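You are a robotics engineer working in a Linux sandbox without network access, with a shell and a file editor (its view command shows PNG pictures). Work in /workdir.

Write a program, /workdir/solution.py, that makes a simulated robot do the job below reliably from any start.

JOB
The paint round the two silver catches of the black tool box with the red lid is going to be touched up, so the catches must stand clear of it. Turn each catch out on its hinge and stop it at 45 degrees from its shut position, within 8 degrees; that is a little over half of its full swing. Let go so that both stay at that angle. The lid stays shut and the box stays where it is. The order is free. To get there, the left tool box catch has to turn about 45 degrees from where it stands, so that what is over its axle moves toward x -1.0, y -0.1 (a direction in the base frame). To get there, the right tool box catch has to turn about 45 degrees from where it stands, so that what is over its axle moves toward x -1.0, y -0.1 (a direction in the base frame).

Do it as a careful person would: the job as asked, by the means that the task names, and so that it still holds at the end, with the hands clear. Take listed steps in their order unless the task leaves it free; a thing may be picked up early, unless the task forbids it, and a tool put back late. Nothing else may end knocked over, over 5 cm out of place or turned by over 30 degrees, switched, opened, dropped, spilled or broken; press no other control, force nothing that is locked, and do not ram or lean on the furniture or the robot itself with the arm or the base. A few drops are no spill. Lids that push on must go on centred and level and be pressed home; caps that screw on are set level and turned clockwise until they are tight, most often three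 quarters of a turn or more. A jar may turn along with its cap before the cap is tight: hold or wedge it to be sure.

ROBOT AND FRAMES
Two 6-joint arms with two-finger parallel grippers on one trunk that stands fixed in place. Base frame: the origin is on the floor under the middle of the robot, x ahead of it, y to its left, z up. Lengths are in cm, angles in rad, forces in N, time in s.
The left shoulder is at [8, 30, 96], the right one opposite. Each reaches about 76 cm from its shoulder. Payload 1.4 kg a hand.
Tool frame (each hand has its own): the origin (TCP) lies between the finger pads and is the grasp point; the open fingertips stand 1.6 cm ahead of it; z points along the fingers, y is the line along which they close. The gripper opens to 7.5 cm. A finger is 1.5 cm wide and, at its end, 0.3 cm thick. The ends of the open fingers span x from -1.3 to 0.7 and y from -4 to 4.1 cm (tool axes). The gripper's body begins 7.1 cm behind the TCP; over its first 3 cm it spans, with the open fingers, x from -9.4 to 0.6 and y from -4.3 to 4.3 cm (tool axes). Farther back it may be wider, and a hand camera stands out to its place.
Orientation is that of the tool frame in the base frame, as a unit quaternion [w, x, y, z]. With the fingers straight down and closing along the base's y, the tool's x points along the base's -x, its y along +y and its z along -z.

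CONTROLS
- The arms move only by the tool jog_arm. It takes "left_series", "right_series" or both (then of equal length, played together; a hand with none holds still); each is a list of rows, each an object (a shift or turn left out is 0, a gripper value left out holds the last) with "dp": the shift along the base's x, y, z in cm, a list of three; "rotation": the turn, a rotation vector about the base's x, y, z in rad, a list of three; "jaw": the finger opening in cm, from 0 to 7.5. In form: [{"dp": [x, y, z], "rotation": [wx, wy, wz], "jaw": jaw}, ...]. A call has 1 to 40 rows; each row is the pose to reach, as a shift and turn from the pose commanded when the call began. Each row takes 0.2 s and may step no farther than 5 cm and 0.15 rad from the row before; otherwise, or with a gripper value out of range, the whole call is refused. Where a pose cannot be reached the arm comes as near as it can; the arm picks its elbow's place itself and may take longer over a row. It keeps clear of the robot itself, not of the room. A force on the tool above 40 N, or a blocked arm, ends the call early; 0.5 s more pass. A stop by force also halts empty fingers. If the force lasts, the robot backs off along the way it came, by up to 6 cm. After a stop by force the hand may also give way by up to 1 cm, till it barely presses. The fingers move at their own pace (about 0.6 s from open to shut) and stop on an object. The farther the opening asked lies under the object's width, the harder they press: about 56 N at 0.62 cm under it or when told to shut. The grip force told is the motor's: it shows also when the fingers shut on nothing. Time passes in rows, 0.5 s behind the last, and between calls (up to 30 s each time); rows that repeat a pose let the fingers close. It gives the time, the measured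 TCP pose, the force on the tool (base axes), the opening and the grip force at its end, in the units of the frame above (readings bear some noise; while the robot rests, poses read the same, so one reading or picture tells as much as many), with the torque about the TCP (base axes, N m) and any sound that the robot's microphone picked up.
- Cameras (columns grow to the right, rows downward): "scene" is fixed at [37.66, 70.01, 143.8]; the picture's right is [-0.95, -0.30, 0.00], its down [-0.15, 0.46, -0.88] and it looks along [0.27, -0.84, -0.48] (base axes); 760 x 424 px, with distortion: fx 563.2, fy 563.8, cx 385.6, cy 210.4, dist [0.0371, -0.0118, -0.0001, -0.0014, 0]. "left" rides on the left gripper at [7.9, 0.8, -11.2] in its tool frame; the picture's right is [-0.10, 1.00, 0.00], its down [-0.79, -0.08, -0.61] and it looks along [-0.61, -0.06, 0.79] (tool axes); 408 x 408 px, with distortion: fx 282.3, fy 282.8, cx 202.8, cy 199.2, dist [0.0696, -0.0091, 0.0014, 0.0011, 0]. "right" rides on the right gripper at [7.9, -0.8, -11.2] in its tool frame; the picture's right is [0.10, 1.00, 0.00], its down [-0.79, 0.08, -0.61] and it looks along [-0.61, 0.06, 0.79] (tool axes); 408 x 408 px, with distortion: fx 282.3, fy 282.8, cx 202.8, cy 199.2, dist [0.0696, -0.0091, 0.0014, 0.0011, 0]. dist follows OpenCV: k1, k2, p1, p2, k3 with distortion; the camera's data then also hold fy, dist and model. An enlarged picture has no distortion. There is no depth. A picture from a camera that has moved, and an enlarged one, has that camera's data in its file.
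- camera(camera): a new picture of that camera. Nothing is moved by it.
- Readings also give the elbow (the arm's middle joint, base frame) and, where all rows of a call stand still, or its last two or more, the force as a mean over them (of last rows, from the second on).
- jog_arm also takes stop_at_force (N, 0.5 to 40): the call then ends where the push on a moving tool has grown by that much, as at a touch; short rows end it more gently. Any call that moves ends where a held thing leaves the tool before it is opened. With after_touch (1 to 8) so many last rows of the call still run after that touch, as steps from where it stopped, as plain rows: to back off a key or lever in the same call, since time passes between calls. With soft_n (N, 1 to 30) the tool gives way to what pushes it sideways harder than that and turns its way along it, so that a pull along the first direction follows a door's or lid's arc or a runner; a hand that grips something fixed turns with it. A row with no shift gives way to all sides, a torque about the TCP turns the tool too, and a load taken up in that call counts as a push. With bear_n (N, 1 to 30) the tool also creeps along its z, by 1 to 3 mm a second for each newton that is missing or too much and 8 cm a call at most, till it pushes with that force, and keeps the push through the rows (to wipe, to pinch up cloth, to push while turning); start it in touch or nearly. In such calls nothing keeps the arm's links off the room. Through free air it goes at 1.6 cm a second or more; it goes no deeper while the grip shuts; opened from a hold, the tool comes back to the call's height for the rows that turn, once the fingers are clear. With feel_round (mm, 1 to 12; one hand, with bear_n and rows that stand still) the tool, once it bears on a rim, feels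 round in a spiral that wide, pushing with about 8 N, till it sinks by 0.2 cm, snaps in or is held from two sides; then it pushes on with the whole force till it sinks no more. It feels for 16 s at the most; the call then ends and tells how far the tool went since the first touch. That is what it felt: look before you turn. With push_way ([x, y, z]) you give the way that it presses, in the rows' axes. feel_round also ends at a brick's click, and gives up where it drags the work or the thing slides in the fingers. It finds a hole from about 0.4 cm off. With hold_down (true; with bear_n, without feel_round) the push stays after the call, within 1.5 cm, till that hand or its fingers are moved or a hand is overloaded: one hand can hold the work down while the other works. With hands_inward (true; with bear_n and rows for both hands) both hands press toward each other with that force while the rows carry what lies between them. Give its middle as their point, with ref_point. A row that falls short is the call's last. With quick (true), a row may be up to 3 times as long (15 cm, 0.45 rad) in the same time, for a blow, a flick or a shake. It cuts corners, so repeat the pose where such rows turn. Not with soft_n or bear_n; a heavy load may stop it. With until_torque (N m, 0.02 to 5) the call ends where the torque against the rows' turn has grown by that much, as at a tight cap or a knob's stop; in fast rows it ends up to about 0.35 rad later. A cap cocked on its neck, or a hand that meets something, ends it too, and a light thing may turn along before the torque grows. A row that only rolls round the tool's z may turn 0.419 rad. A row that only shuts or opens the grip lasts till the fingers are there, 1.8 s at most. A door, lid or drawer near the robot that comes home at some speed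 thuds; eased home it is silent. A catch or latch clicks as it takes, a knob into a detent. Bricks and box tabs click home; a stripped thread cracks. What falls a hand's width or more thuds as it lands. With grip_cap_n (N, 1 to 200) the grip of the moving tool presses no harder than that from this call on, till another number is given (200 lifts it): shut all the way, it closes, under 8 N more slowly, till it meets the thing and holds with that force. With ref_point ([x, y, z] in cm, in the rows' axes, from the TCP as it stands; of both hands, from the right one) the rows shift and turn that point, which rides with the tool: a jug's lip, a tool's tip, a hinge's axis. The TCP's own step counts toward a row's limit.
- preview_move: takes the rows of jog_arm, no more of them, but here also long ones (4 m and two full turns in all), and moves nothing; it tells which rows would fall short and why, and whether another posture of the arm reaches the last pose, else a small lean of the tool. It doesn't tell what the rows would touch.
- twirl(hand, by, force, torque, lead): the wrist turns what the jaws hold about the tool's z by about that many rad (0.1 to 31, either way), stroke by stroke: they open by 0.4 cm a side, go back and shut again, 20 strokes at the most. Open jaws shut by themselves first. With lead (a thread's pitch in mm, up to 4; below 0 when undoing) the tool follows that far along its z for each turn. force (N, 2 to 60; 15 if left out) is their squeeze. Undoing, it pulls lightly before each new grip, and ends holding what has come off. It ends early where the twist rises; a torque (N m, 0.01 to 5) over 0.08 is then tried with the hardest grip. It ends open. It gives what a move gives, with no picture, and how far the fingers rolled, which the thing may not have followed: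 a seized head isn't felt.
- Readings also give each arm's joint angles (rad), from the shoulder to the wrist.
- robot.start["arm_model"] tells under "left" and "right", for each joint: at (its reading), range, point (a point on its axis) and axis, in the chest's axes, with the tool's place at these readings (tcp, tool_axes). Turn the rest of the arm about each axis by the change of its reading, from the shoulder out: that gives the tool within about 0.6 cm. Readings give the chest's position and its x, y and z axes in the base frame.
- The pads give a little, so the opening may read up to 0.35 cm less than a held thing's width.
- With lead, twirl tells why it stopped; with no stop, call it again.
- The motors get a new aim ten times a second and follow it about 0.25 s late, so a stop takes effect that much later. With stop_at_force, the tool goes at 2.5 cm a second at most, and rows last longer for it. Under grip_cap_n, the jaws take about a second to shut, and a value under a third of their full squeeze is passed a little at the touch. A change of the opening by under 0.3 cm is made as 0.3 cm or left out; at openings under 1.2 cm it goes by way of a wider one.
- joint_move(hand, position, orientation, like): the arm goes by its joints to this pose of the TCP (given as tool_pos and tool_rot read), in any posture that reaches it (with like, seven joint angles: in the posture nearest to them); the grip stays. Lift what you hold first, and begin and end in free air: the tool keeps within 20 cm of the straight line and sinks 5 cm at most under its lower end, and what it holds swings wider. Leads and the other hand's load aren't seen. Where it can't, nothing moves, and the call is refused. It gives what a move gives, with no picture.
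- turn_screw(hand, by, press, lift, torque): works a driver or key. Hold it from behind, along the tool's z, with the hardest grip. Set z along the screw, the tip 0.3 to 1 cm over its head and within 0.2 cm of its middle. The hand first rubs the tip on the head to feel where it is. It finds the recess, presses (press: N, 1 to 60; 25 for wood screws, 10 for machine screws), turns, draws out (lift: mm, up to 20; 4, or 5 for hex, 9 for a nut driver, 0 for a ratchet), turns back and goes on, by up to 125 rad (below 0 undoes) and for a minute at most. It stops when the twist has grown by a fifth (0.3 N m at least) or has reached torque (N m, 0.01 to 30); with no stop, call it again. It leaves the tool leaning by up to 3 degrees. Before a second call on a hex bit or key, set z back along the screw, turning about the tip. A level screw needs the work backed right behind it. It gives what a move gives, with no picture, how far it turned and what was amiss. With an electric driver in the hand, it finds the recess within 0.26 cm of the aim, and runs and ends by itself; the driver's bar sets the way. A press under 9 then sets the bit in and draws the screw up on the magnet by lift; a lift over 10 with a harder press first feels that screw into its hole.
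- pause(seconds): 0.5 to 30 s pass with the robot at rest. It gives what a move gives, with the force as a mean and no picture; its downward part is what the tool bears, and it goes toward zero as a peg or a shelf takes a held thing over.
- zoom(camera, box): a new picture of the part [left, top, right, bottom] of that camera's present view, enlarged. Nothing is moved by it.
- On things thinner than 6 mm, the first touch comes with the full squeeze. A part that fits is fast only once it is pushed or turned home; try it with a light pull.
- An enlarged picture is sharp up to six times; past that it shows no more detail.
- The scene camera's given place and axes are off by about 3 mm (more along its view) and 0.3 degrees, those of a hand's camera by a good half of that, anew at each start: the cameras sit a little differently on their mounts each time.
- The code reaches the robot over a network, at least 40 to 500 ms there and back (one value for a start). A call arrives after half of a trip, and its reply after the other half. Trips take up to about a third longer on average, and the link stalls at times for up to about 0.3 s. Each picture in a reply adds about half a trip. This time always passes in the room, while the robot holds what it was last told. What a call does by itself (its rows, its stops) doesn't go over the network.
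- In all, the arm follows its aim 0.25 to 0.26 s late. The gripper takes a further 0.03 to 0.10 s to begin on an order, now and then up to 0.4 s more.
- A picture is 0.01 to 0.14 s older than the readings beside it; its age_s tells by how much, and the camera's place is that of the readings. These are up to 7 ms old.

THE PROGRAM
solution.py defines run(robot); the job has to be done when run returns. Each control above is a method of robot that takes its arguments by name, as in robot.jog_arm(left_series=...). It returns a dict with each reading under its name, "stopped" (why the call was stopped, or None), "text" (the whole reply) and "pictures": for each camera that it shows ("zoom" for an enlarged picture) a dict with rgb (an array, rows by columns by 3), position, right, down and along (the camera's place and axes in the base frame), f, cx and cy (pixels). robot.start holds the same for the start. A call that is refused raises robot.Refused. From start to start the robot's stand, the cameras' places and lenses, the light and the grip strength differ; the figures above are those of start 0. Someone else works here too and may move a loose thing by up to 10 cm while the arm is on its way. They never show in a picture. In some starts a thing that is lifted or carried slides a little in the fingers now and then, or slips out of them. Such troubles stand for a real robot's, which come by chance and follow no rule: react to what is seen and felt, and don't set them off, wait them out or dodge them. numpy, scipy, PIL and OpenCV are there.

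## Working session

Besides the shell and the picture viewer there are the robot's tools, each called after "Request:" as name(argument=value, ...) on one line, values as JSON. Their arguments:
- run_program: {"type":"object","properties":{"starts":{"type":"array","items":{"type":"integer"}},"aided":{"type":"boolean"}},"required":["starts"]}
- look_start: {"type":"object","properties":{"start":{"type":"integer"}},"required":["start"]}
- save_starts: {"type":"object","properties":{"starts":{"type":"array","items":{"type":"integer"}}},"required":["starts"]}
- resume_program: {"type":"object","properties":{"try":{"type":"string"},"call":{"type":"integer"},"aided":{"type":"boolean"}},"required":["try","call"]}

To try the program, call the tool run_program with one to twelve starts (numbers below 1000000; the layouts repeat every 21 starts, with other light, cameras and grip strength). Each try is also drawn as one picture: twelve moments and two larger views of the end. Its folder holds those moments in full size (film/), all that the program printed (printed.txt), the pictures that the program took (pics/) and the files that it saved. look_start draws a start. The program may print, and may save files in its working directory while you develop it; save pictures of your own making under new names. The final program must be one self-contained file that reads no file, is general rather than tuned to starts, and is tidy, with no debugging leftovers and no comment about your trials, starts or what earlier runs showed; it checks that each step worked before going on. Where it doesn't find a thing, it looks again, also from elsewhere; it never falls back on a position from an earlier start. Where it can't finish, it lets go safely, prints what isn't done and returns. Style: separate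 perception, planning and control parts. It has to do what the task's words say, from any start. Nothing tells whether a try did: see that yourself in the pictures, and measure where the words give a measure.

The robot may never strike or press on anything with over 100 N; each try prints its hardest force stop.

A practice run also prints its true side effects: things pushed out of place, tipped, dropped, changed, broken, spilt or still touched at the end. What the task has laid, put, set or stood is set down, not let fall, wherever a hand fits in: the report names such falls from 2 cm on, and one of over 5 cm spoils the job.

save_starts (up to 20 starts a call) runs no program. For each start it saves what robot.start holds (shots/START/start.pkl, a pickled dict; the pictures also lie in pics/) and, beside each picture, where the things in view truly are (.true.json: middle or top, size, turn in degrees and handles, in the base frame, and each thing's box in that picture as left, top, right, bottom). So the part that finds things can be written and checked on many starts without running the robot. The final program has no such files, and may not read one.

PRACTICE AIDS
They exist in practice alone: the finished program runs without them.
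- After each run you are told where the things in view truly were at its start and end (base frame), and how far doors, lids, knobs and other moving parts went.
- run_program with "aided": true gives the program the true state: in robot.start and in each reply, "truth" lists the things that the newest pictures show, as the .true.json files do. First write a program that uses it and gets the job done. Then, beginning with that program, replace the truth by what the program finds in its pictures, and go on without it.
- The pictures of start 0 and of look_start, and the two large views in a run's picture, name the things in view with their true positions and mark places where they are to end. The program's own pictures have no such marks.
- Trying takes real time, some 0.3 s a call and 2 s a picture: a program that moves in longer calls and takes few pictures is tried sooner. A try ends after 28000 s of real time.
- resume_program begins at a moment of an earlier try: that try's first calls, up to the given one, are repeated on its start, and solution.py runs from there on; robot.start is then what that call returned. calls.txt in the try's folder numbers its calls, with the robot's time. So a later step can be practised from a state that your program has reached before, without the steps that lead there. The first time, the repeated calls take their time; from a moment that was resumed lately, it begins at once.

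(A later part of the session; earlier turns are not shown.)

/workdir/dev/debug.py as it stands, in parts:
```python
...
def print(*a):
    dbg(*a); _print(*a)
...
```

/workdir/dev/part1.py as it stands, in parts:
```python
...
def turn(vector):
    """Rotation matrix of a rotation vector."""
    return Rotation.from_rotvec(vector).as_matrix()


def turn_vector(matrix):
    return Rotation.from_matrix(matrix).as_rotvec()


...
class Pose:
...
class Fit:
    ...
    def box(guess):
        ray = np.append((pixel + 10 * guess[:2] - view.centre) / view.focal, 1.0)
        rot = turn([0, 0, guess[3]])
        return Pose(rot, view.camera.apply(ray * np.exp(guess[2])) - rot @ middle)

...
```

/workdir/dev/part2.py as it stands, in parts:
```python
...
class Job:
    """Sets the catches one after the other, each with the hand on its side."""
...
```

Request:
run_program(starts=[0,2,4,9], aided=true)

```text
start 0: the program ran to its end; ended at 147 s after 84 calls; force stops 0; side effects: none; picture: runs/014_start0/film.png
truly, at the start (base frame, cm): left tool box catch middle [75.9, 18.2, 92.2], turned to 0.0 degrees (shut 0.0, open 80.0); right tool box catch middle [77.4, -3.8, 92.2], turned to 0.0 degrees (shut 0.0, open 80.0)
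truly, at the end (base frame, cm): left tool box catch middle [73.8, 18.0, 91.0], turned to 44.5 degrees (shut 0.0, open 80.0); right tool box catch middle [75.4, -4.0, 91.0], turned to 44.7 degrees (shut 0.0, open 80.0)
truly, parts that move: left tool box catch turns from 0 (shut) to 80 (open) degrees: 0 at the start, 0 to 44.5 on the way, 44.5 at the end; right tool box catch turns from 0 (shut) to 80 (open) degrees: 0 at the start, 0 to 44.7 on the way, 44.7 at the end; tool box lid turns from 0 (shut) to 105 (open) degrees: -0 at the start, -0 to -0 on the way, -0 at the end
Done: the left catch stands at 44.1 degrees.
Done: the right catch stands at 45.1 degrees.

start 2: the program ran to its end; ended at 135 s after 83 calls; force stops 0; side effects: none; picture: runs/014_start2/film.png
truly, at the start (base frame, cm): left tool box catch middle [70.9, 13.2, 92.2], turned to 0.0 degrees (shut 0.0, open 80.0); right tool box catch middle [72.4, -8.8, 92.2], turned to 0.0 degrees (shut 0.0, open 80.0)
truly, at the end (base frame, cm): left tool box catch middle [68.8, 13.0, 90.9], turned to 46.9 degrees (shut 0.0, open 80.0); right tool box catch middle [70.4, -8.9, 91.0], turned to 44.7 degrees (shut 0.0, open 80.0)
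truly, parts that move: left tool box catch turns from 0 (shut) to 80 (open) degrees: 0 at the start, 0 to 46.9 on the way, 46.9 at the end; right tool box catch turns from 0 (shut) to 80 (open) degrees: 0 at the start, 0 to 44.7 on the way, 44.7 at the end; tool box lid turns from 0 (shut) to 105 (open) degrees: -0 at the start, -0 to -0 on the way, -0 at the end
Done: the left catch stands at 46.6 degrees.
Done: the right catch stands at 45.1 degrees.

start 4: the program ran to its end; ended at 146 s after 83 calls; force stops 0; side effects: none; picture: runs/014_start4/film.png
truly, at the start (base frame, cm): left tool box catch middle [75.9, 13.2, 92.2], turned to 0.0 degrees (shut 0.0, open 80.0); right tool box catch middle [77.4, -8.8, 92.2], turned to 0.0 degrees (shut 0.0, open 80.0)
truly, at the end (base frame, cm): left tool box catch middle [73.8, 13.0, 91.0], turned to 44.0 degrees (shut 0.0, open 80.0); right tool box catch middle [75.4, -8.9, 91.0], turned to 43.9 degrees (shut 0.0, open 80.0)
truly, parts that move: left tool box catch turns from 0 (shut) to 80 (open) degrees: 0 at the start, 0 to 44 on the way, 44 at the end; right tool box catch turns from 0 (shut) to 80 (open) degrees: 0 at the start, 0 to 43.9 on the way, 43.9 at the end; tool box lid turns from 0 (shut) to 105 (open) degrees: -0 at the start, -0 to -0 on the way, -0 at the end
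Done: the left catch stands at 43.3 degrees.
Done: the right catch stands at 43.5 degrees.

start 9: the program ran to its end; ended at 165 s after 106 calls; force stops 0; side effects: none; picture: runs/014_start9/film.png
truly, at the start (base frame, cm): left tool box catch middle [75.9, 18.2, 92.2], turned to 0.0 degrees (shut 0.0, open 80.0); right tool box catch middle [77.4, -3.8, 92.2], turned to 0.0 degrees (shut 0.0, open 80.0)
truly, at the end (base frame, cm): left tool box catch middle [73.8, 18.1, 91.0], turned to 44.8 degrees (shut 0.0, open 80.0); right tool box catch middle [75.4, -3.9, 91.1], turned to 43.2 degrees (shut 0.0, open 80.0)
truly, parts that move: left tool box catch turns from 0 (shut) to 80 (open) degrees: 0 at the start, 0 to 44.8 on the way, 44.8 at the end; right tool box catch turns from 0 (shut) to 80 (open) degrees: 0 at the start, 0 to 43.2 on the way, 43.2 at the end; tool box lid turns from 0 (shut) to 105 (open) degrees: -0 at the start, -0 to -0 on the way, -0 at the end
Done: the left catch stands at 44.7 degrees.
Done: the right catch stands at 45.1 degrees.
```

```bash
cd /workdir && grep -h SURVEY runs/014_start*/debug.txt && grep -h LOOK runs/014_start9/debug.txt | cut -c1-170 | tail -14
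cat > dev/inj_moved.py <<'E'

# the box is believed to be somewhere else after the first survey for each catch
_sv=Job.survey; _set=Job.set_catch; PENDING=[]
RNG=np.random.default_rng()
def sv(s):
    _sv(s)
    if PENDING:
        PENDING.pop(); a=RNG.uniform(0,2*np.pi); r=RNG.uniform(4,10); d=np.array([np.cos(a)*r*0.6,np.sin(a)*r,0])
        s.box=Pose(turn([0,0,RNG.uniform(-.15,.15)])@s.box.rot,s.box.pos+d); print('INJECTED',d,'yaw %.1f'%np.degrees(turn_vector(s.box.rot)[2]))
def st(s,side):
    PENDING.append(1); return _set(s,side)
Job.survey=sv; Job.set_catch=st
E
cat dev/part1.py dev/part2.py dev/debug.py dev/inj_moved.py > solution.py; python3 -c "import solution"
```

```text
SURVEY [77.28  4.56 92.33] yaw 2.7
SURVEY [77.25  4.6  92.28] yaw 2.5
SURVEY [77.33  4.55 92.34] yaw 2.6
SURVEY [72.34  2.44 88.89] yaw 4.9
SURVEY [72.36  2.5  88.87] yaw 4.5
SURVEY [72.32  2.52 88.96] yaw 4.7
SURVEY [78.17  1.31 91.99] yaw 5.0
SURVEY [78.16  1.35 92.  ] yaw 4.9
SURVEY [78.24  1.38 92.  ] yaw 4.8
SURVEY [77.48  7.92 89.12] yaw 7.4
SURVEY [77.47  8.01 89.15] yaw 7.1
SURVEY [77.53  8.03 89.11] yaw 7.1
   LOOK right [ -3.41 -11.15   4.66] off [-0.35  0.6   1.4 ] [ 2.79 -1.76  4.97] ang 27.7 TRUE 19.9 [[76.3, 18.2], [77.8, -3.7]] 0.89 0.98 spare 3.18
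   LOOK right [ -4.22 -11.15   4.11] off [-0.24  0.55  1.46] [ 2.95 -1.8   4.77] ang 35.8 TRUE 31.0 [[76.3, 18.2], [77.8, -3.7]] 0.88 0.94 spare 4.04
   LOOK right [ -4.76 -11.15   3.56] off [-0.21  0.51  1.49] [ 3.06 -2.19  4.67] ang 43.5 TRUE 39.0 [[76.3, 18.2], [77.8, -3.7]] 0.89 0.98 spare 4.53
   LOOK right [-15.4  -11.59   2.78] off [0.58 0.08 0.44] [ 3.85 -4.74  3.18] ang 41.4 TRUE 39.0 [[76.3, 18.2], [77.8, -3.7]] 0.95 0.92 spare 9.63
   LOOK right [-10.68 -10.15   5.69] off [0.12 0.48 1.12] [ 3.84 -3.77  3.87] ang 40.2 TRUE 39.0 [[76.3, 18.2], [77.8, -3.7]] 0.94 0.95 spare 7.45
   LOOK right [-10.11 -10.79   4.95] off [0.06 0.46 1.34] [ 3.67 -3.16  4.25] ang 39.9 TRUE 39.0 [[76.3, 18.2], [77.8, -3.7]] 0.94 0.92 spare 8.31
   LOOK right [ -7.18 -11.09   3.79] off [0.09 0.58 1.41] [ 3.58 -2.71  4.11] ang 39.8 TRUE 39.0 [[76.3, 18.2], [77.8, -3.7]] 0.91 0.95 spare 5.76
   LOOK right [ -5.03 -10.86   3.9 ] off [0.   0.71 1.4 ] [ 3.57 -2.65  4.03] ang 40.0 TRUE 39.0 [[76.3, 18.2], [77.8, -3.7]] 0.87 0.97 spare 3.63
   LOOK right [ -4.9  -11.01   3.9 ] off [0.05 0.68 1.39] [ 3.58 -2.67  4.15] ang 40.4 TRUE 39.0 [[76.3, 18.2], [77.8, -3.7]] 0.86 0.98 spare 3.61
   LOOK right [ -4.99 -11.01   3.82] off [0.09 0.62 1.41] [ 3.53 -2.57  4.14] ang 41.6 TRUE 40.4 [[76.3, 18.2], [77.8, -3.7]] 0.87 0.98 spare 3.80
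   LOOK right [ -5.09 -11.02   3.71] off [0.07 0.58 1.4 ] [ 3.53 -2.64  4.19] ang 42.8 TRUE 41.8 [[76.3, 18.2], [77.8, -3.7]] 0.86 1.00 spare 3.95
   LOOK right [ -5.18 -11.02   3.61] off [0.1  0.61 1.43] [ 3.54 -2.68  4.21] ang 44.3 TRUE 43.2 [[76.3, 18.2], [77.8, -3.7]] 0.87 0.98 spare 4.05
   LOOK right [-15.58 -11.7    3.14] off [ 0.57 -0.02  0.32] [ 3.9  -5.13  3.23] ang 45.7 TRUE 43.2 [[76.3, 18.2], [77.8, -3.7]] 0.92 0.92 spare 9.66
   LOOK right [-10.89 -10.18   5.18] off [0.05 0.41 1.03] [ 3.89 -3.95  4.03] ang 44.4 TRUE 43.2 [[76.3, 18.2], [77.8, -3.7]] 0.84 0.91 spare 7.52
```

Request:
run_program(starts=[0,1,2,3,5,6], aided=true)

```text
start 0: the program ran to its end; ended at 128 s after 75 calls; force stops 0; side effects: none; picture: runs/015_start0/film.png
truly, at the start (base frame, cm): left tool box catch middle [75.9, 18.2, 92.2], turned to 0.0 degrees (shut 0.0, open 80.0); right tool box catch middle [77.4, -3.8, 92.2], turned to 0.0 degrees (shut 0.0, open 80.0)
truly, at the end (base frame, cm): left tool box catch middle [73.8, 18.0, 91.0], turned to 45.1 degrees (shut 0.0, open 80.0); right tool box catch middle [75.4, -3.9, 91.0], turned to 44.4 degrees (shut 0.0, open 80.0)
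truly, parts that move: left tool box catch turns from 0 (shut) to 80 (open) degrees: 0 at the start, 0 to 45.1 on the way, 45.1 at the end; right tool box catch turns from 0 (shut) to 80 (open) degrees: 0 at the start, 0 to 44.4 on the way, 44.4 at the end; tool box lid turns from 0 (shut) to 105 (open) degrees: -0 at the start, -0 to -0 on the way, -0 at the end
INJECTED [3.02 0.24 0.  ] yaw -4.4
INJECTED [ 1.49 -3.92  0.  ] yaw 9.4
Done: the left catch stands at 44.8 degrees.
Done: the right catch stands at 44.5 degrees.

start 1: the program ran to its end; ended at 127 s after 77 calls; force stops 0; side effects: none; picture: runs/015_start1/film.png
truly, at the start (base frame, cm): left tool box catch middle [75.9, 13.2, 92.2], turned to 0.0 degrees (shut 0.0, open 80.0); right tool box catch middle [77.4, -8.8, 92.2], turned to 0.0 degrees (shut 0.0, open 80.0)
truly, at the end (base frame, cm): left tool box catch middle [73.8, 13.0, 91.0], turned to 44.5 degrees (shut 0.0, open 80.0); right tool box catch middle [75.4, -8.9, 91.0], turned to 44.6 degrees (shut 0.0, open 80.0)
truly, parts that move: left tool box catch turns from 0 (shut) to 80 (open) degrees: 0 at the start, 0 to 44.5 on the way, 44.5 at the end; right tool box catch turns from 0 (shut) to 80 (open) degrees: 0 at the start, 0 to 44.6 on the way, 44.6 at the end; tool box lid turns from 0 (shut) to 105 (open) degrees: -0 at the start, -0 to -0 on the way, -0 at the end
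INJECTED [-5.53 -2.97  0.  ] yaw -0.8
left catch: the hand's camera does not show the catch where it should be
INJECTED [3.32 0.02 0.  ] yaw 2.2
Done: the left catch stands at 44.0 degrees.
Done: the right catch stands at 44.3 degrees.

start 2: the program ran to its end; ended at 126 s after 77 calls; force stops 0; side effects: none; picture: runs/015_start2/film.png
truly, at the start (base frame, cm): left tool box catch middle [70.9, 13.2, 92.2], turned to 0.0 degrees (shut 0.0, open 80.0); right tool box catch middle [72.4, -8.8, 92.2], turned to 0.0 degrees (shut 0.0, open 80.0)
truly, at the end (base frame, cm): left tool box catch middle [68.8, 13.0, 91.0], turned to 44.9 degrees (shut 0.0, open 80.0); right tool box catch middle [70.4, -8.9, 91.0], turned to 44.7 degrees (shut 0.0, open 80.0)
truly, parts that move: left tool box catch turns from 0 (shut) to 80 (open) degrees: 0 at the start, 0 to 44.9 on the way, 44.9 at the end; right tool box catch turns from 0 (shut) to 80 (open) degrees: 0 at the start, 0 to 44.7 on the way, 44.7 at the end; tool box lid turns from 0 (shut) to 105 (open) degrees: -0 at the start, -0 to -0 on the way, -0 at the end
INJECTED [-0.02 -5.47  0.  ] yaw 2.2
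INJECTED [2.41 6.22 0.  ] yaw -3.5
right catch: the hand's camera does not show the catch where it should be
Done: the left catch stands at 44.9 degrees.
Done: the right catch stands at 45.1 degrees.

start 3: the program ran to its end; ended at 153 s after 81 calls; force stops 0; side effects: none; picture: runs/015_start3/film.png
truly, at the start (base frame, cm): left tool box catch middle [75.9, 18.2, 92.2], turned to 0.0 degrees (shut 0.0, open 80.0); right tool box catch middle [77.4, -3.8, 92.2], turned to 0.0 degrees (shut 0.0, open 80.0)
truly, at the end (base frame, cm): left tool box catch middle [73.8, 18.1, 91.0], turned to 44.3 degrees (shut 0.0, open 80.0); right tool box catch middle [75.3, -3.9, 91.0], turned to 45.7 degrees (shut 0.0, open 80.0)
truly, parts that move: left tool box catch turns from 0 (shut) to 80 (open) degrees: 0 at the start, 0 to 44.3 on the way, 44.3 at the end; right tool box catch turns from 0 (shut) to 80 (open) degrees: 0 at the start, 0 to 45.7 on the way, 45.7 at the end; tool box lid turns from 0 (shut) to 105 (open) degrees: -0 at the start, -0 to -0 on the way, -0 at the end
INJECTED [4.75 1.8  0.  ] yaw 8.4
INJECTED [1.12 6.45 0.  ] yaw 0.3
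right catch: the hand's camera does not show the catch where it should be
Done: the left catch stands at 44.0 degrees.
Done: the right catch stands at 46.4 degrees.

start 5: the program ran to its end; ended at 126 s after 71 calls; force stops 0; side effects: none; picture: runs/015_start5/film.png
truly, at the start (base frame, cm): left tool box catch middle [70.9, 13.2, 92.2], turned to 0.0 degrees (shut 0.0, open 80.0); right tool box catch middle [72.4, -8.8, 92.2], turned to 0.0 degrees (shut 0.0, open 80.0)
truly, at the end (base frame, cm): left tool box catch middle [68.8, 13.0, 91.0], turned to 45.5 degrees (shut 0.0, open 80.0); right tool box catch middle [70.4, -9.0, 91.0], turned to 43.4 degrees (shut 0.0, open 80.0)
truly, parts that move: left tool box catch turns from 0 (shut) to 80 (open) degrees: 0 at the start, 0 to 45.5 on the way, 45.5 at the end; right tool box catch turns from 0 (shut) to 80 (open) degrees: 0 at the start, 0 to 43.4 on the way, 43.4 at the end; tool box lid turns from 0 (shut) to 105 (open) degrees: -0 at the start, -0 to -0 on the way, -0 at the end
INJECTED [-3.81 -2.51  0.  ] yaw 5.7
INJECTED [-1.14  4.68  0.  ] yaw -1.5
Done: the left catch stands at 44.8 degrees.
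Done: the right catch stands at 43.2 degrees.

start 6: the program ran to its end; ended at 130 s after 72 calls; force stops 0; side effects: none; picture: runs/015_start6/film.png
truly, at the start (base frame, cm): left tool box catch middle [75.9, 18.2, 92.2], turned to 0.0 degrees (shut 0.0, open 80.0); right tool box catch middle [77.4, -3.8, 92.2], turned to 0.0 degrees (shut 0.0, open 80.0)
truly, at the end (base frame, cm): left tool box catch middle [73.8, 18.0, 91.0], turned to 45.0 degrees (shut 0.0, open 80.0); right tool box catch middle [75.4, -3.9, 91.0], turned to 44.6 degrees (shut 0.0, open 80.0)
truly, parts that move: left tool box catch turns from 0 (shut) to 80 (open) degrees: 0 at the start, 0 to 45 on the way, 45 at the end; right tool box catch turns from 0 (shut) to 80 (open) degrees: 0 at the start, 0 to 44.6 on the way, 44.6 at the end; tool box lid turns from 0 (shut) to 105 (open) degrees: -0 at the start, -0 to -0 on the way, -0 at the end
INJECTED [-2.18 -4.19  0.  ] yaw 1.8
INJECTED [-1.07  4.31  0.  ] yaw 3.4
Done: the left catch stands at 45.4 degrees.
Done: the right catch stands at 45.8 degrees.
```

```bash
cd /workdir && cat dev/part1.py dev/part2.py > solution.py && wc solution.py && cat dev/part1.py
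```

```text
  736  3846 33802 solution.py
"""Turn both catches of the tool box out to 45 degrees.

The scene camera finds the box. Each hand then steers itself to its catch by its own camera, pinches
the top of the plate by its sides, draws it along its arc, lets go and measures the angle it stays at.

Lengths are in cm, angles in rad. The box frame has its origin on the catches' hinge line, midway
between them, with x into the box, y to the left and z up.
"""
import itertools
from dataclasses import dataclass

import cv2
import numpy as np
from scipy.ndimage import gaussian_filter1d, map_coordinates
from scipy.optimize import minimize
from scipy.spatial.transform import Rotation

SIDES = ("left", "right")
BOX = "box"


# ----------------------------------------------------------------------------------------------
# Geometry and the shape of the box
# ----------------------------------------------------------------------------------------------

def turn(vector):
    """Rotation matrix of a rotation vector."""
    return Rotation.from_rotvec(vector).as_matrix()


def turn_vector(matrix):
    return Rotation.from_matrix(matrix).as_rotvec()


def swing(angle):
    """Rotation of a catch that stands out by this angle."""
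    return turn([0.0, -angle, 0.0])


def unit(vectors):
    return vectors / np.linalg.norm(vectors, axis=-1, keepdims=True)


@dataclass(frozen=True)
class Pose:
    rot: np.ndarray
    pos: np.ndarray

    def __matmul__(self, other):
        return Pose(self.rot @ other.rot, self.apply(other.pos))

    def apply(self, points):
        return points @ self.rot.T + self.pos

    def inverse(self):
        return Pose(self.rot.T, -self.pos @ self.rot)


RED, BLACK, SILVER, ROOM = range(4)
CATCH_Y = {"left": 11.0, "right": -11.0}
PLATE_WIDTH, PLATE_FRONT, PLATE_BACK, PLATE_TOP = 4.0, -0.75, -0.52, 5.83
SEAM_Z = 3.4
FULL_SWING = np.radians(80)
FINGERTIP = 1.6


@dataclass(frozen=True)
class Block:
    """A cuboid with rounded edges; those on the seam between lid and body are square."""
    colour: int
    low: tuple
    high: tuple
    radius: float = 0.08
    spacing: float = 0.25
    part: str = BOX

    def rotation(self, angles):
        return np.eye(3) if self.part == BOX else swing(angles[self.part])


def catch_blocks(side):
    """Plate, hook, the ledge of the lid under the hook, and the hinge block."""
    y, half = CATCH_Y[side], PLATE_WIDTH / 2
    return [Block(SILVER, (PLATE_FRONT, y - half, -0.06), (PLATE_BACK, y + half, PLATE_TOP), part=side),
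            Block(SILVER, (PLATE_BACK, y - half, 4.5), (0.7, y + half, 4.97), part=side),
            Block(RED, (-0.2, y - 2.45, SEAM_Z), (1.05, y + 2.45, 4.37)),
            Block(BLACK, (-0.2, y - 2.45, 0.05), (1.05, y + 2.45, 0.72))]


LID = Block(RED, (1.05, -19.87, SEAM_Z), (21.0, 19.87, 8.6), radius=0.82, spacing=0.5)
BODY = Block(BLACK, (1.05, -19.87, -8.87), (21.0, 19.87, SEAM_Z), radius=0.82, spacing=0.5)
LID_TAB = Block(RED, (-0.2, -3.55, SEAM_Z), (1.05, 3.55, 4.37))
BLOCKS = [LID, BODY, LID_TAB] + catch_blocks("left") + catch_blocks("right")


def corners(low, high):
    return np.array(list(itertools.product(*zip(low, high))), float)


def silhouette(block, eye):
    """Points on a block's outline as seen from the eye: place, outward normal and tangent."""
    for axis, (a, b) in enumerate(((1, 2), (0, 2), (0, 1))):
        start, end = block.low[axis] + block.radius, block.high[axis] - block.radius
        count = int((end - start) / block.spacing)
        for sign_a, sign_b in itertools.product((-1, 1), repeat=2):
            core = np.zeros(3)
            core[a] = block.high[a] if sign_a > 0 else block.low[a]
            core[b] = block.high[b] if sign_b > 0 else block.low[b]
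            radius = 0.0 if core[2] == SEAM_Z else block.radius
            core[[a, b]] -= radius * np.array([sign_a, sign_b])
            facing_a, facing_b = (eye - core)[a] * sign_a, (eye - core)[b] * sign_b
            if count < 2 or facing_a * facing_b >= 0:
                continue
            normal = np.zeros(3)
            normal[[a, b]] = unit(np.array([sign_a * abs(facing_b), sign_b * abs(facing_a)]))
            for share in (np.arange(count) + 0.5) / count:
                core[axis] = start + share * (end - start)
                yield core + radius * normal, normal, np.eye(3)[axis]


def first_hit(eye, points, angles, owners):
    """Distance and colour of the first block, other than its owner, on the ray to each point."""
    distance, colour = np.full(len(points), np.inf), np.full(len(points), ROOM)
    for index, block in enumerate(BLOCKS):
        rot = block.rotation(angles)
        rays = unit(points - eye) @ rot + 1e-12
        bounds = (np.array([block.low, block.high]) - eye @ rot)[:, None] / rays
        enter, leave = bounds.min(0).max(1), bounds.max(0).min(1)
        hit = (0 < enter) & (enter < leave) & (enter < distance) & (owners != index)
        distance[hit], colour[hit] = enter[hit], block.colour
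    return distance, colour


# ----------------------------------------------------------------------------------------------
# Perception
# ----------------------------------------------------------------------------------------------

REDNESS, RED_SHARE, BRIGHTNESS = range(3)
MIN_CONTRAST = 3.0


class View:
    """An undistorted picture, with the camera's pose in the base frame as the robot reports it."""

    def __init__(self, picture):
        self.focal = np.array([picture["f"], picture.get("fy", picture["f"])], float)
        self.centre = np.array([picture["cx"], picture["cy"]], float)
        axes = np.array([picture["right"], picture["down"], picture["along"]], float).T
        self.camera = Pose(turn(turn_vector(axes)), np.array(picture["position"], float))
        rgb = np.asarray(picture["rgb"], np.float32)
        filled = np.ones(rgb.shape[:2], np.uint8)
        if picture.get("dist") is not None:
            matrix = np.diag([*self.focal, 1.0])
            matrix[:2, 2] = self.centre
            rgb, filled = (cv2.undistort(image, matrix, np.array(picture["dist"], float)) for image in (rgb, filled))
        self.rgb = cv2.GaussianBlur(rgb, (0, 0), 0.7)
        red, green = self.rgb[..., 0], self.rgb[..., 1]
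        self.channels = np.array([red - green, 150 * (red - green) / (red + green + 10), green])
        self.clear = cv2.erode(filled, np.ones((11, 11), np.uint8), borderValue=0)

    def project(self, points, camera):
        local = (points - camera.pos) @ camera.rot
        return local[:, :2] / np.maximum(local[:, 2:], 0.1) * self.focal + self.centre

    def paint_hull(self, image, points, camera, value):
        pixels = np.clip(self.project(points, camera), -5000, 5000)
        cv2.fillConvexPoly(image, cv2.convexHull(np.round(pixels * 16).astype(np.int32)), value, shift=4)

    def mask_gripper(self, tool, gap):
        """Leave out the part of a hand camera's picture that its own gripper covers."""
        self.paint_hull(self.clear, tool.apply(corners((-10, -10, -7.0), (0.2, 10, -5.2))), self.camera, 0)
        for sign in (-1, 1):
            inner = gap / 2 - 0.3
            tip = corners((-0.8, inner, 1.5), (0.8, inner + 0.9, 1.8))
            root = corners((-6.5, inner, -5.8), (1.0, inner + 2.9, -5.2))
            self.paint_hull(self.clear, tool.apply(np.vstack([tip, root]) * [1, sign, 1]), self.camera, 0)

    def is_clear(self, pixels):
        return map_coordinates(self.clear, pixels.T[::-1], order=0) > 0


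class Outline:
    """The colour edges that the box should show to a camera, given its pose in the box frame."""

    def __init__(self, view, camera, angles):
        eye, samples, owners = camera.pos, [], []
        for index, block in enumerate(BLOCKS):
            rot = block.rotation(angles)
            own = np.array(list(silhouette(block, eye @ rot))).reshape(-1, 3, 3) @ rot.T
            samples.append(own)
            owners += [index] * len(own)
        points, normals, tangents = np.concatenate(samples).transpose(1, 0, 2)
        owners = np.array(owners)
        inside = np.array([block.colour for block in BLOCKS])[owners]
        distance = np.linalg.norm(points - eye, axis=1)
        one_pixel = normals * (distance / view.focal[0])[:, None]
        cover_inside, _ = first_hit(eye, points - one_pixel, angles, owners)
        cover_outside, outside = first_hit(eye, points + 1.5 * one_pixel, angles, owners)
        _, farther_outside = first_hit(eye, points + 3 * one_pixel, angles, owners)
        keep = ((np.minimum(cover_inside, cover_outside) > distance - 0.2) & (outside != inside)
                & (outside == farther_outside) & ~((inside == SILVER) & (outside == ROOM))
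                & ((points - eye) @ camera.rot[:, 2] > 0.5 * distance))
        inside, outside = inside[keep], outside[keep]

        self.view, self.points = view, points[keep]
        self.part = np.array([block.part for block in BLOCKS])[owners[keep]]
        self.pixels = view.project(self.points, camera)
        self.along = unit(view.project(self.points + 0.01 * tangents[keep], camera) - self.pixels)
        outward = view.project(self.points + 0.01 * normals[keep], camera) - self.pixels
        across = self.along[:, ::-1] * [1, -1]
        across *= np.sign((across * outward).sum(1))[:, None]
        red, black, silver = ((inside == colour) | (outside == colour) for colour in (RED, BLACK, SILVER))
        self.channel = np.select([red & black, red], [RED_SHARE, REDNESS], BRIGHTNESS)
        self.either_way = silver & black  # a sheen can make the black paint the brighter one
        rises_outward = np.where(red, outside == RED, inside == BLACK)
        self.uphill = across * np.where(rises_outward, 1, -1)[:, None]
        self.visible = view.is_clear(self.pixels)

    def match(self, reach):
        """How far uphill of each point its edge is seen, within the reach, and whether it is seen."""
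        steps = np.arange(-reach, reach + 0.25, 0.5)
        grid = (self.pixels[:, None, None] + self.uphill[:, None, None] * steps[:, None, None]
                + self.along[:, None, None] * np.array([-1.0, 0.0, 1.0])[:, None])
        channel = np.broadcast_to(self.channel[:, None, None], grid.shape[:-1])
        profile = map_coordinates(self.view.channels, [channel, grid[..., 1], grid[..., 0]],
                                  order=1, mode="nearest").mean(2)
        slope = 2 * gaussian_filter1d(profile, 1.5, axis=1, order=1, mode="nearest")
        slope = np.where(self.either_way[:, None], np.maximum(slope, -0.7 * slope), slope)
        peak = np.clip((slope * np.exp(-0.5 * (steps / reach) ** 2)).argmax(1), 1, len(steps) - 2)
        before, at, after = (slope[np.arange(len(peak)), peak + k] for k in (-1, 0, 1))
        between = 0.5 * (before - after) / np.minimum(before - 2 * at + after, -1e-6)
        offset = steps[peak] + 0.5 * np.clip(between, -1, 1)
        clear = self.visible & self.view.is_clear(self.pixels + self.uphill * offset[:, None])
        return offset, clear & (at > MIN_CONTRAST)


@dataclass(frozen=True)
class Fit:
    """The camera's pose in the box frame, the catches' angles and how well the picture bears them out."""
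    camera: Pose
    angles: dict
    support: dict

    def share(self, part):
        """The share of a part's outline that lies on seen edges; too short an outline counts as less."""
        matched, expected = self.support[part]
        return matched / max(expected, 40)


def refine(view, camera, angles, free=(), reaches=(10, 7, 5, 3, 3, 2)):
    """Draw the outline onto the picture's edges by moving the camera and turning the free catches."""
    angles = dict(angles)
    damping = np.diag([1.0] * 3 + [400.0] * 3 + [50.0] * len(free))

    def moved(change):
        return Pose(turn(change[3:6]) @ camera.rot, camera.pos + change[:3])

    def shifts(outline, change):
        points = outline.points.copy()
        for side, angle in zip(free, change[6:]):
            points[outline.part == side] = points[outline.part == side] @ swing(angle).T
        return ((view.project(points, moved(change)) - outline.pixels) * outline.uphill).sum(1)

    for reach in reaches:
        outline = Outline(view, camera, angles)
        offset, seen = outline.match(reach)
        slopes = np.array([shifts(outline, 1e-4 * step) / 1e-4 for step in np.eye(len(damping))]).T
        change = np.zeros(len(damping))
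        for scale in np.geomspace(reach, reach / 4, 5):
            weighted = slopes.T * (seen / (1 + ((offset - slopes @ change) / scale) ** 2))
            change = np.linalg.solve(weighted @ slopes + damping, weighted @ offset)
        camera = moved(change)
        for side, angle in zip(free, change[6:]):
            angles[side] += angle

    outline = Outline(view, camera, angles)
    offset, seen = outline.match(3)
    matched = seen & (np.abs(offset) < 1.2)
    support = {part: (int(matched[outline.part == part].sum()), int(outline.visible[outline.part == part].sum()))
               for part in (BOX, *SIDES)}
    return Fit(camera, angles, support)


def align(view, camera, angles, span=60):
    """Turn the camera so that the outline falls roughly on the picture's edges, up to span pixels off."""
    smooth = [cv2.GaussianBlur(channel, (0, 0), 2.5) for channel in view.channels]
    gradient = np.array([np.dstack(np.gradient(channel)[::-1]) * view.clear[..., None] for channel in smooth])
    steps = np.arange(-span, span + 1, 3)
    shifts = np.array(list(itertools.product(steps, steps)))
    outline = Outline(view, camera, angles)
    best_score, best_camera = -1.0, camera
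    for roll in np.radians(np.arange(-7.5, 8, 1.5)):
        rolled = Pose(camera.rot @ turn([0, 0, roll]), camera.pos)
        pixels = np.round(view.project(outline.points[::2], rolled)).astype(int) + shifts[:, None]
        columns, rows = np.clip(pixels, 0, np.array(view.clear.shape[::-1]) - 1).transpose(2, 0, 1)
        rise = (gradient[outline.channel[::2], rows, columns] * outline.uphill[::2]).sum(2)
        scores = np.clip(rise, 0, 5).sum(1)
        if scores.max() > best_score:
            right, down = shifts[scores.argmax()] / view.focal
            best_score, best_camera = scores.max(), Pose(rolled.rot @ turn([down, -right, 0]), camera.pos)
    return best_camera


def likeliest_angle(view, camera, angles, side):
    """The angle within a catch's swing at which its outline lies best on the picture's edges."""
    def score(angle):
        outline = Outline(view, camera, {**angles, side: angle})
        offset, seen = outline.match(4)
        own = outline.visible & (outline.part == side)
        return (seen * np.exp(-0.5 * (offset / 2) ** 2))[own].sum() / (own.sum() + 10)

    return max(np.linspace(0, FULL_SWING, 33), key=score)


def track(view, camera, angles, side):
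    """Fit the box and one catch's angle to a hand camera's picture, from a guess of both."""
    rough = refine(view, align(view, camera, angles), angles, free=(side,))
    other_start = {**angles, side: likeliest_angle(view, rough.camera, angles, side)}
    fits = [refine(view, rough.camera, start, free=(side,)) for start in (rough.angles, other_start)]
    return max(fits, key=lambda fit: fit.share(BOX) + fit.share(side))


def red_patches(view):
    """Masks of the largest red patches of a picture, by several measures of what counts as red."""
    balanced = view.rgb / np.median(view.rgb, axis=(0, 1))
    red, green = balanced[..., 0], balanced[..., 1]
    for share in (0.2, 0.3, 0.12):
        mask = ((red - green > share * (red + green)) & (view.channels[REDNESS] > 15)).astype(np.uint8)
        mask = cv2.morphologyEx(mask & view.clear, cv2.MORPH_CLOSE, np.ones((7, 7), np.uint8))
        _, labels, stats, _ = cv2.connectedComponentsWithStats(mask)
        areas = stats[1:, cv2.CC_STAT_AREA]
        yield from (labels == index + 1 for index in np.argsort(-areas)[:3] if areas[index] > 300)


def cover_patch(view, patch):
    """The pose of a level box, facing the robot, whose lid covers a red patch best."""
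    lid = corners(np.add(LID.low, [0.3, 0.3, 0.0]), np.subtract(LID.high, 0.3))
    middle = lid.mean(0)
    pixel = np.argwhere(patch).mean(0)[::-1]

    def box(guess):
        ray = np.append((pixel + 10 * guess[:2] - view.centre) / view.focal, 1.0)
        rot = turn([0, 0, guess[3]])
        return Pose(rot, view.camera.apply(ray * np.exp(guess[2])) - rot @ middle)

    def mismatch(guess):
        drawn = np.zeros_like(view.clear)
        view.paint_hull(drawn, box(guess).apply(lid), view.camera, 1)
        drawn = (drawn & view.clear) > 0
        return 1 - np.count_nonzero(drawn & patch) / np.count_nonzero(drawn | patch)

    lid_area = np.ptp(lid[:, 0]) * np.ptp(lid[:, 1])
    depth = view.focal[0] * np.sqrt(0.7 * lid_area / patch.sum())
    results = []
    for yaw in (-0.6, 0.0, 0.6):
        guess = np.array([0.0, 0.0, np.log(depth), yaw])
        simplex = np.vstack([guess, guess + np.diag([1.0, 1.0, 0.2, 0.3])])
        results.append(minimize(mismatch, guess, method="Nelder-Mead",
                                options={"initial_simplex": simplex, "xatol": 0.01, "fatol": 0.001}))
    best = min(results, key=lambda result: result.fun).x
    best[3] = (best[3] + np.pi / 2) % np.pi - np.pi / 2
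    return box(best)


def find_box(view, angles):
    """The pose in the base frame of a box that is in full view and faces the robot, or else None."""
    for patch in red_patches(view):
        camera = cover_patch(view, patch).inverse() @ view.camera
        fit = refine(view, camera, angles, reaches=(14, 10, 10, 7, 5, 3, 3, 2))
        box = view.camera @ fit.camera.inverse()
        yaw = np.arctan2(-box.rot[0, 1], box.rot[1, 1])
        in_view = view.is_clear(view.project(corners(LID.low, LID.high), fit.camera)).mean() > 0.7
        if in_view and fit.share(BOX) > 0.55 and box.rot[2, 2] > np.cos(np.radians(12)) and abs(yaw) < np.pi / 4:
            return Pose(turn([0, 0, yaw]), box.pos)
    return None
```

```bash
cd /workdir && cat dev/part2.py
```

```text
# ----------------------------------------------------------------------------------------------
# Planning: poses of the tool in the box frame
# ----------------------------------------------------------------------------------------------

GOAL = np.radians(45)
TOLERANCE = np.radians(8)
GOOD_ENOUGH = np.radians(3.5)
STROKE = np.radians(12)
PINCH_WINDOW = np.array([0.3, 0.35, 0.25])
INWARD = {"left": -1, "right": 1}
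APPROACH_STANDOFFS = (5.5, 2.2, 0.0, 0.0, 0.0, 0.0)


@dataclass(frozen=True)
class Pinch:
    """How far from the hinge, how far behind the fingertips and how hard the plate is pinched.

    It is held above the lid's ledge, which is wider, and so lightly that it swivels between the
    pads: the box is loose, and a stiff grip would drag it along.
    """
    radius: float = 5.65
    depth: float = 0.8
    force: float = 5.0

    def adjusted(self, higher=0.0, deeper=0.0, harder=0.0):
        return Pinch(*np.clip([self.radius + higher, self.depth + deeper, self.force + harder],
                              [5.1, 0.5, 3.0], [6.1, 1.3, 8.0]).tolist())

    def point(self, side, angle):
        return swing(angle) @ [(PLATE_FRONT + PLATE_BACK) / 2, CATCH_Y[side], self.radius]

    def pose(self, side, angle, rot, standoff=0.0):
        return Pose(rot, self.point(side, angle) + (self.depth - FINGERTIP - standoff) * rot[:, 2])

    def arc(self, side, start, end):
        """Shifts that carry the pinched point round the hinge from one angle to another."""
        count = int(np.ceil(abs(end - start) / np.radians(2.5)))
        return [self.point(side, angle) - self.point(side, start) for angle in np.linspace(start, end, count + 1)[1:]]


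def attitude(pitch, yaw=0.0):
    """The fingers point ahead, pitched down and turned left by these angles, and close sideways."""
    return turn([0, 0, yaw]) @ turn([0, np.pi / 2 + pitch, 0])


def pinch_attitudes(side):
    """Square to the box first, then leaning more and more into line with the arm to reach farther."""
    return [attitude(-up, INWARD[side] * yaw) for up, yaw in ((0.0, 0.0), (0.16, 0.0), (0.16, 0.06), (0.16, 0.12))]


def viewpoints(side):
    """A far and a near pose from which the hand's camera sees the catch and the box round it."""
    return [Pose(attitude(0.35), np.array([-16.0, CATCH_Y[side], 4.0])),
            Pose(attitude(0.1), np.array([-10.0, CATCH_Y[side], 3.5]))]


def search_poses(side, home):
    """Poses in the base frame, inward of a hand's resting place and above it, from which it looks round ahead."""
    place = home.pos + [0.0, 15.0 * INWARD[side], 28.0]
    return [Pose(attitude(0.75, INWARD[side] * yaw), place) for yaw in (0.2, 0.6, -0.2)]


def straight_line(start, goal, step):
    """Poses from the start to the goal, one for each row of a move that sets off and ends gently."""
    shift, rotation = goal.pos - start.pos, turn_vector(goal.rot @ start.rot.T)
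    steps = max(np.linalg.norm(shift) / step, np.linalg.norm(rotation) / 0.13)
    count = int(np.clip(np.ceil(steps * np.pi / 2), 3, 38))
    return [Pose(turn(share * rotation) @ start.rot, start.pos + share * shift)
            for share in np.sin(np.linspace(0, np.pi / 2, count + 1)[1:]) ** 2]


# ----------------------------------------------------------------------------------------------
# Control
# ----------------------------------------------------------------------------------------------

OPEN_GAP = 7.5
REACH_RESERVE = 0.6
ATTEMPTS = 6
MOST_STOPS = 3


class Trouble(Exception):
    """A step did not work; the remedy tells how to adjust the pinch for the next attempt."""

    def __init__(self, what, **remedy):
        super().__init__(what)
        self.remedy = remedy


class Lost(Trouble):
    """The box is not where it was last seen."""


class Hand:
    """One arm with its gripper and camera. It keeps the error of its readings, as last seen."""

    def __init__(self, robot, side):
        self.robot, self.side = robot, side
        self.model = robot.start["arm_model"][side]
        self.stops = 0
        self.take_readings(robot.start)
        self.home = self.reported
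        self.mount = self.home.inverse() @ View(robot.start["pictures"][side]).camera
        self.correct(self.reported)

    def take_readings(self, reply):
        w, x, y, z = reply[f"{self.side}_tool_rot"]
        self.reported = Pose(Rotation.from_quat([x, y, z, w]).as_matrix(), np.array(reply[f"{self.side}_tool_pos"]))
        self.gap = reply[f"{self.side}_finger_gap"]
        self.joints = reply[f"{self.side}_joint angles"]

    def correct(self, seen):
        """Note that the tool is truly at this pose."""
        self.offset, self.tilt = seen.pos - self.reported.pos, seen.rot @ self.reported.rot.T

    @property
    def pose(self):
        return Pose(self.tilt @ self.reported.rot, self.reported.pos + self.offset)

    @property
    def spare_reach(self):
        """How much farther the wrist can go from the shoulder before the elbow is straight."""
        shoulder, elbow, wrist = np.array(self.model["point"])[[1, 3, 4]]
        bend = turn(np.multiply(self.model["axis"][3], self.joints[3] - self.model["at"][3]))
        upper_arm, forearm = elbow - shoulder, bend @ (wrist - elbow)
        return np.linalg.norm(upper_arm) + np.linalg.norm(forearm) - np.linalg.norm(upper_arm + forearm)

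    @property
    def stretched(self):
        return self.spare_reach < REACH_RESERVE + 0.25

    def rows(self, poses):
        """Rows that take the open hand through these poses."""
        here = self.pose
        return [{"dp": (pose.pos - here.pos).tolist(), "rotation": turn_vector(pose.rot @ here.rot.T).tolist(),
                 "jaw": OPEN_GAP} for pose in poses]

    def jog(self, rows, **options):
        reply = self.robot.jog_arm(**{f"{self.side}_series": rows + rows[-1:]}, **options)
        self.take_readings(reply)
        if reply["stopped"]:
            self.stops += 1
            raise Trouble(f"the arm was stopped: {reply['stopped']}")

    def move(self, goal, step=4.0):
        self.jog(self.rows(straight_line(self.pose, goal, step)))

    def creep(self, goal):
        """Go to the goal slowly, and stop short of it rather than stretch the arm straight, where it sways."""
        ahead = goal.rot[:, 2]
        room = 0.0 if self.stretched else self.spare_reach - REACH_RESERVE
        excess = max((goal.pos - self.pose.pos) @ ahead - room, 0.0)
        poses = straight_line(self.pose, Pose(goal.rot, goal.pos - excess * ahead), np.clip(room / 8, 0.2, 0.5))
        self.jog(self.rows(poses), stop_at_force=25)

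    def shift(self, shifts):
        self.jog([{"dp": shift.tolist()} for shift in shifts])

    def reaches(self, goal):
        reply = self.robot.preview_move(**{f"{self.side}_series": self.rows([goal])})
        return "fall short" not in reply["text"]

    def shut(self, force):
        self.jog([{"jaw": 0.0}] * 3, grip_cap_n=force)

    def open(self):
        if self.gap < OPEN_GAP - 0.3:
            self.jog([{"jaw": OPEN_GAP}] * 3)

    def go_home(self):
        self.correct(self.reported)
        if np.linalg.norm(self.pose.pos - self.home.pos) > 3:
            self.move(self.home)

    def view(self):
        """A picture of the hand's camera, taken once the arm has come to rest."""
        for _ in range(8):
            view = View(self.robot.camera(camera=self.side)["pictures"][self.side])
            before, self.reported = self.reported, view.camera @ self.mount.inverse()
            if np.linalg.norm(self.reported.pos - before.pos) < 0.2:
                view.mask_gripper(self.reported, self.gap)
                return view
        raise Trouble("the arm does not come to rest")


class Job:
    """Sets the catches one after the other, each with the hand on its side."""

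    def __init__(self, robot):
        self.robot = robot
        self.hands = {side: Hand(robot, side) for side in SIDES}
        self.angles = dict.fromkeys(SIDES, 0.0)
        self.box = self.first_box = None
        self.at_catch = set()

    def views(self):
        """Pictures to look for the box in: the scene camera's, then the hands' as they look round."""
        for _ in range(2):
            yield View(self.robot.camera(camera="scene")["pictures"]["scene"])
        for hand in self.hands.values():
            for pose in search_poses(hand.side, hand.home):
                hand.move(pose)
                yield hand.view()
            hand.go_home()

    def survey(self):
        """Find the box anew, from rest and back to rest."""
        self.rest()
        boxes = (find_box(view, self.angles) for view in self.views())
        self.box = next((box for box in boxes if box is not None), None)
        self.first_box = self.first_box or self.box
        self.rest()
        if self.box is None:
            raise Lost("no camera shows the tool box")

    def look(self, hand):
        """Correct the hand's pose and its catch's angle by a new picture of its camera."""
        for _ in range(2):
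            view = hand.view()
            fit = track(view, self.box.inverse() @ hand.pose @ hand.mount, self.angles, hand.side)
            seen = self.box @ fit.camera @ hand.mount.inverse()
            plausible = (np.linalg.norm(seen.pos - hand.reported.pos) < 7
                         and np.linalg.norm(turn_vector(seen.rot @ hand.reported.rot.T)) < np.radians(14))
            if plausible and min(fit.share(BOX), fit.share(hand.side)) > 0.55:
                hand.correct(seen)
                self.angles[hand.side] = np.clip(fit.angles[hand.side], 0.0, FULL_SWING)
                return self.angles[hand.side]
        raise Lost("the hand's camera does not show the catch where it should be")

    def measure(self, hand):
        """The angle of the free catch, as the mean of two views."""
        angles = []
        for pose in viewpoints(hand.side):
            if not hand.reaches(self.box @ pose):
                raise Lost("the box is seen out of reach")
            hand.move(self.box @ pose)
            angles.append(self.look(hand))
        if np.ptp(angles) > TOLERANCE and min(abs(np.subtract(angles, GOAL))) < TOLERANCE:
            raise Trouble("two views disagree on the angle")
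        return np.mean(angles)

    def pinch_error(self, hand, pinch, rot):
        """Where the tool is against where it should be to pinch the plate, in the box's axes."""
        return (self.box.inverse() @ hand.pose).pos - pinch.pose(hand.side, self.angles[hand.side], rot).pos

    def choose_attitude(self, hand, pinch):
        """The squarest attitude that leaves reach to spare, or else the one that reaches farthest."""
        attitudes = pinch_attitudes(hand.side)
        beyond = (self.box @ pinch.pose(hand.side, self.angles[hand.side], rot, -1.6) for rot in attitudes[:-1])
        return next((rot for rot, pose in zip(attitudes, beyond) if hand.reaches(pose)), attitudes[-1])

    def approach(self, hand, pinch, rot):
        """Bring the open fingers to both sides of the plate's top, correcting by a look after each step."""
        self.at_catch.add(hand)
        for standoff in APPROACH_STANDOFFS:
            offset_before = hand.offset
            hand.creep(self.box @ pinch.pose(hand.side, self.angles[hand.side], rot, standoff))
            self.look(hand)
            if standoff > 0:
                continue
            if box_slid(hand, offset_before):
                raise Lost("the box moved as the fingers came up to it", higher=0.15, deeper=-0.2)
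            error = self.pinch_error(hand, pinch, rot)
            if hand.stretched and -pinch.depth < error[0] < 0:
                error[0] = 0.0
            if np.all(np.abs(error) < PINCH_WINDOW):
                return
        raise Trouble("the fingers did not get beside the plate")

    def check_hold(self, hand, pinch, rot):
        if hand.gap > PLATE_WIDTH + 0.4:
            raise Trouble("the fingers met something wider than the plate", higher=0.25)
        if hand.gap < PLATE_WIDTH - 0.5 or np.linalg.norm(self.pinch_error(hand, pinch, rot)) > 1.2:
            raise Trouble("the plate is not between the fingers", higher=-0.15, deeper=0.25, harder=1.0)

    def draw_round(self, hand, pinch, rot):
        """Pinch the plate and swing it to the goal in short strokes, watching the angle and the box."""
        hand.shut(pinch.force)
        angle = self.look(hand)
        self.check_hold(hand, pinch, rot)
        way, offset_before = np.sign(GOAL - angle), hand.offset
        for _ in range(10):
            rest = way * (GOAL - angle)
            if rest < np.radians(1.5):
                return
            arc = pinch.arc(hand.side, angle, angle + way * min(rest, STROKE))
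            hand.shift([self.box.rot @ shift for shift in arc])
            angle = self.look(hand)
            if box_slid(hand, offset_before):
                raise Lost("the box began to slide", higher=0.15, harder=-1.5)
            self.check_hold(hand, pinch, rot)
        raise Trouble("the catch does not follow the fingers", harder=1.0)

    def let_go(self, hand):
        """Open the fingers and draw them straight back, clear of the catch's swing."""
        hand.open()
        if hand in self.at_catch:
            back = max((self.box.inverse() @ hand.pose).pos[0] + 10.0, 0.0)
            hand.move(Pose(hand.pose.rot, hand.pose.pos + self.box.rot @ [-back, 0.0, 1.0]), step=0.8)
            self.at_catch.remove(hand)

    def rest(self):
        for hand in self.hands.values():
            self.let_go(hand)
            hand.go_home()

    def set_catch(self, side):
        """Work on one catch until it is measured to stand at the goal; returns the last angle measured."""
        hand, pinch, lost, angle = self.hands[side], Pinch(), True, None
        for attempts_left in range(ATTEMPTS, -1, -1):
            try:
                self.let_go(hand)
                if lost:
                    self.survey()
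                    lost = False
                angle = self.measure(hand)
                if abs(angle - GOAL) < GOOD_ENOUGH or not attempts_left:
                    break
                angle = None
                rot = self.choose_attitude(hand, pinch)
                self.approach(hand, pinch, rot)
                self.draw_round(hand, pinch, rot)
            except Trouble as trouble:
                print(f"{side} catch: {trouble}")
                pinch = pinch.adjusted(**trouble.remedy)
                lost = lost or isinstance(trouble, Lost)
            except self.robot.Refused as refusal:
                print(f"{side} catch: a call was refused: {refusal}")
            if any(arm.stops > MOST_STOPS for arm in self.hands.values()):
                break
        return angle

    def finish(self):
        """Bring the hands to rest and see whether the box has kept its place."""
        try:
            self.survey()
        except (Trouble, self.robot.Refused) as trouble:
            print(f"NOT CHECKED: whether the hands are clear and the box has kept its place: {trouble}")
            return
        shift = np.linalg.norm(self.box.pos - self.first_box.pos)
        if shift > 2.0:
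            print(f"The box stands {shift:.1f} cm from where it was first seen.")


def box_slid(hand, offset_before):
    """A box that slides shows as a change in the error that the hand's readings seem to have."""
    return np.linalg.norm((hand.offset - offset_before)[:2]) > 0.7


def run(robot):
    job = Job(robot)
    angles = {side: job.set_catch(side) for side in SIDES}
    job.finish()
    for side, angle in angles.items():
        if angle is None:
            print(f"NOT DONE: the {side} catch could not be set and measured.")
        else:
            verdict = "Done" if abs(angle - GOAL) < TOLERANCE else "NOT DONE"
            print(f"{verdict}: the {side} catch stands at {np.degrees(angle):.1f} degrees.")
```

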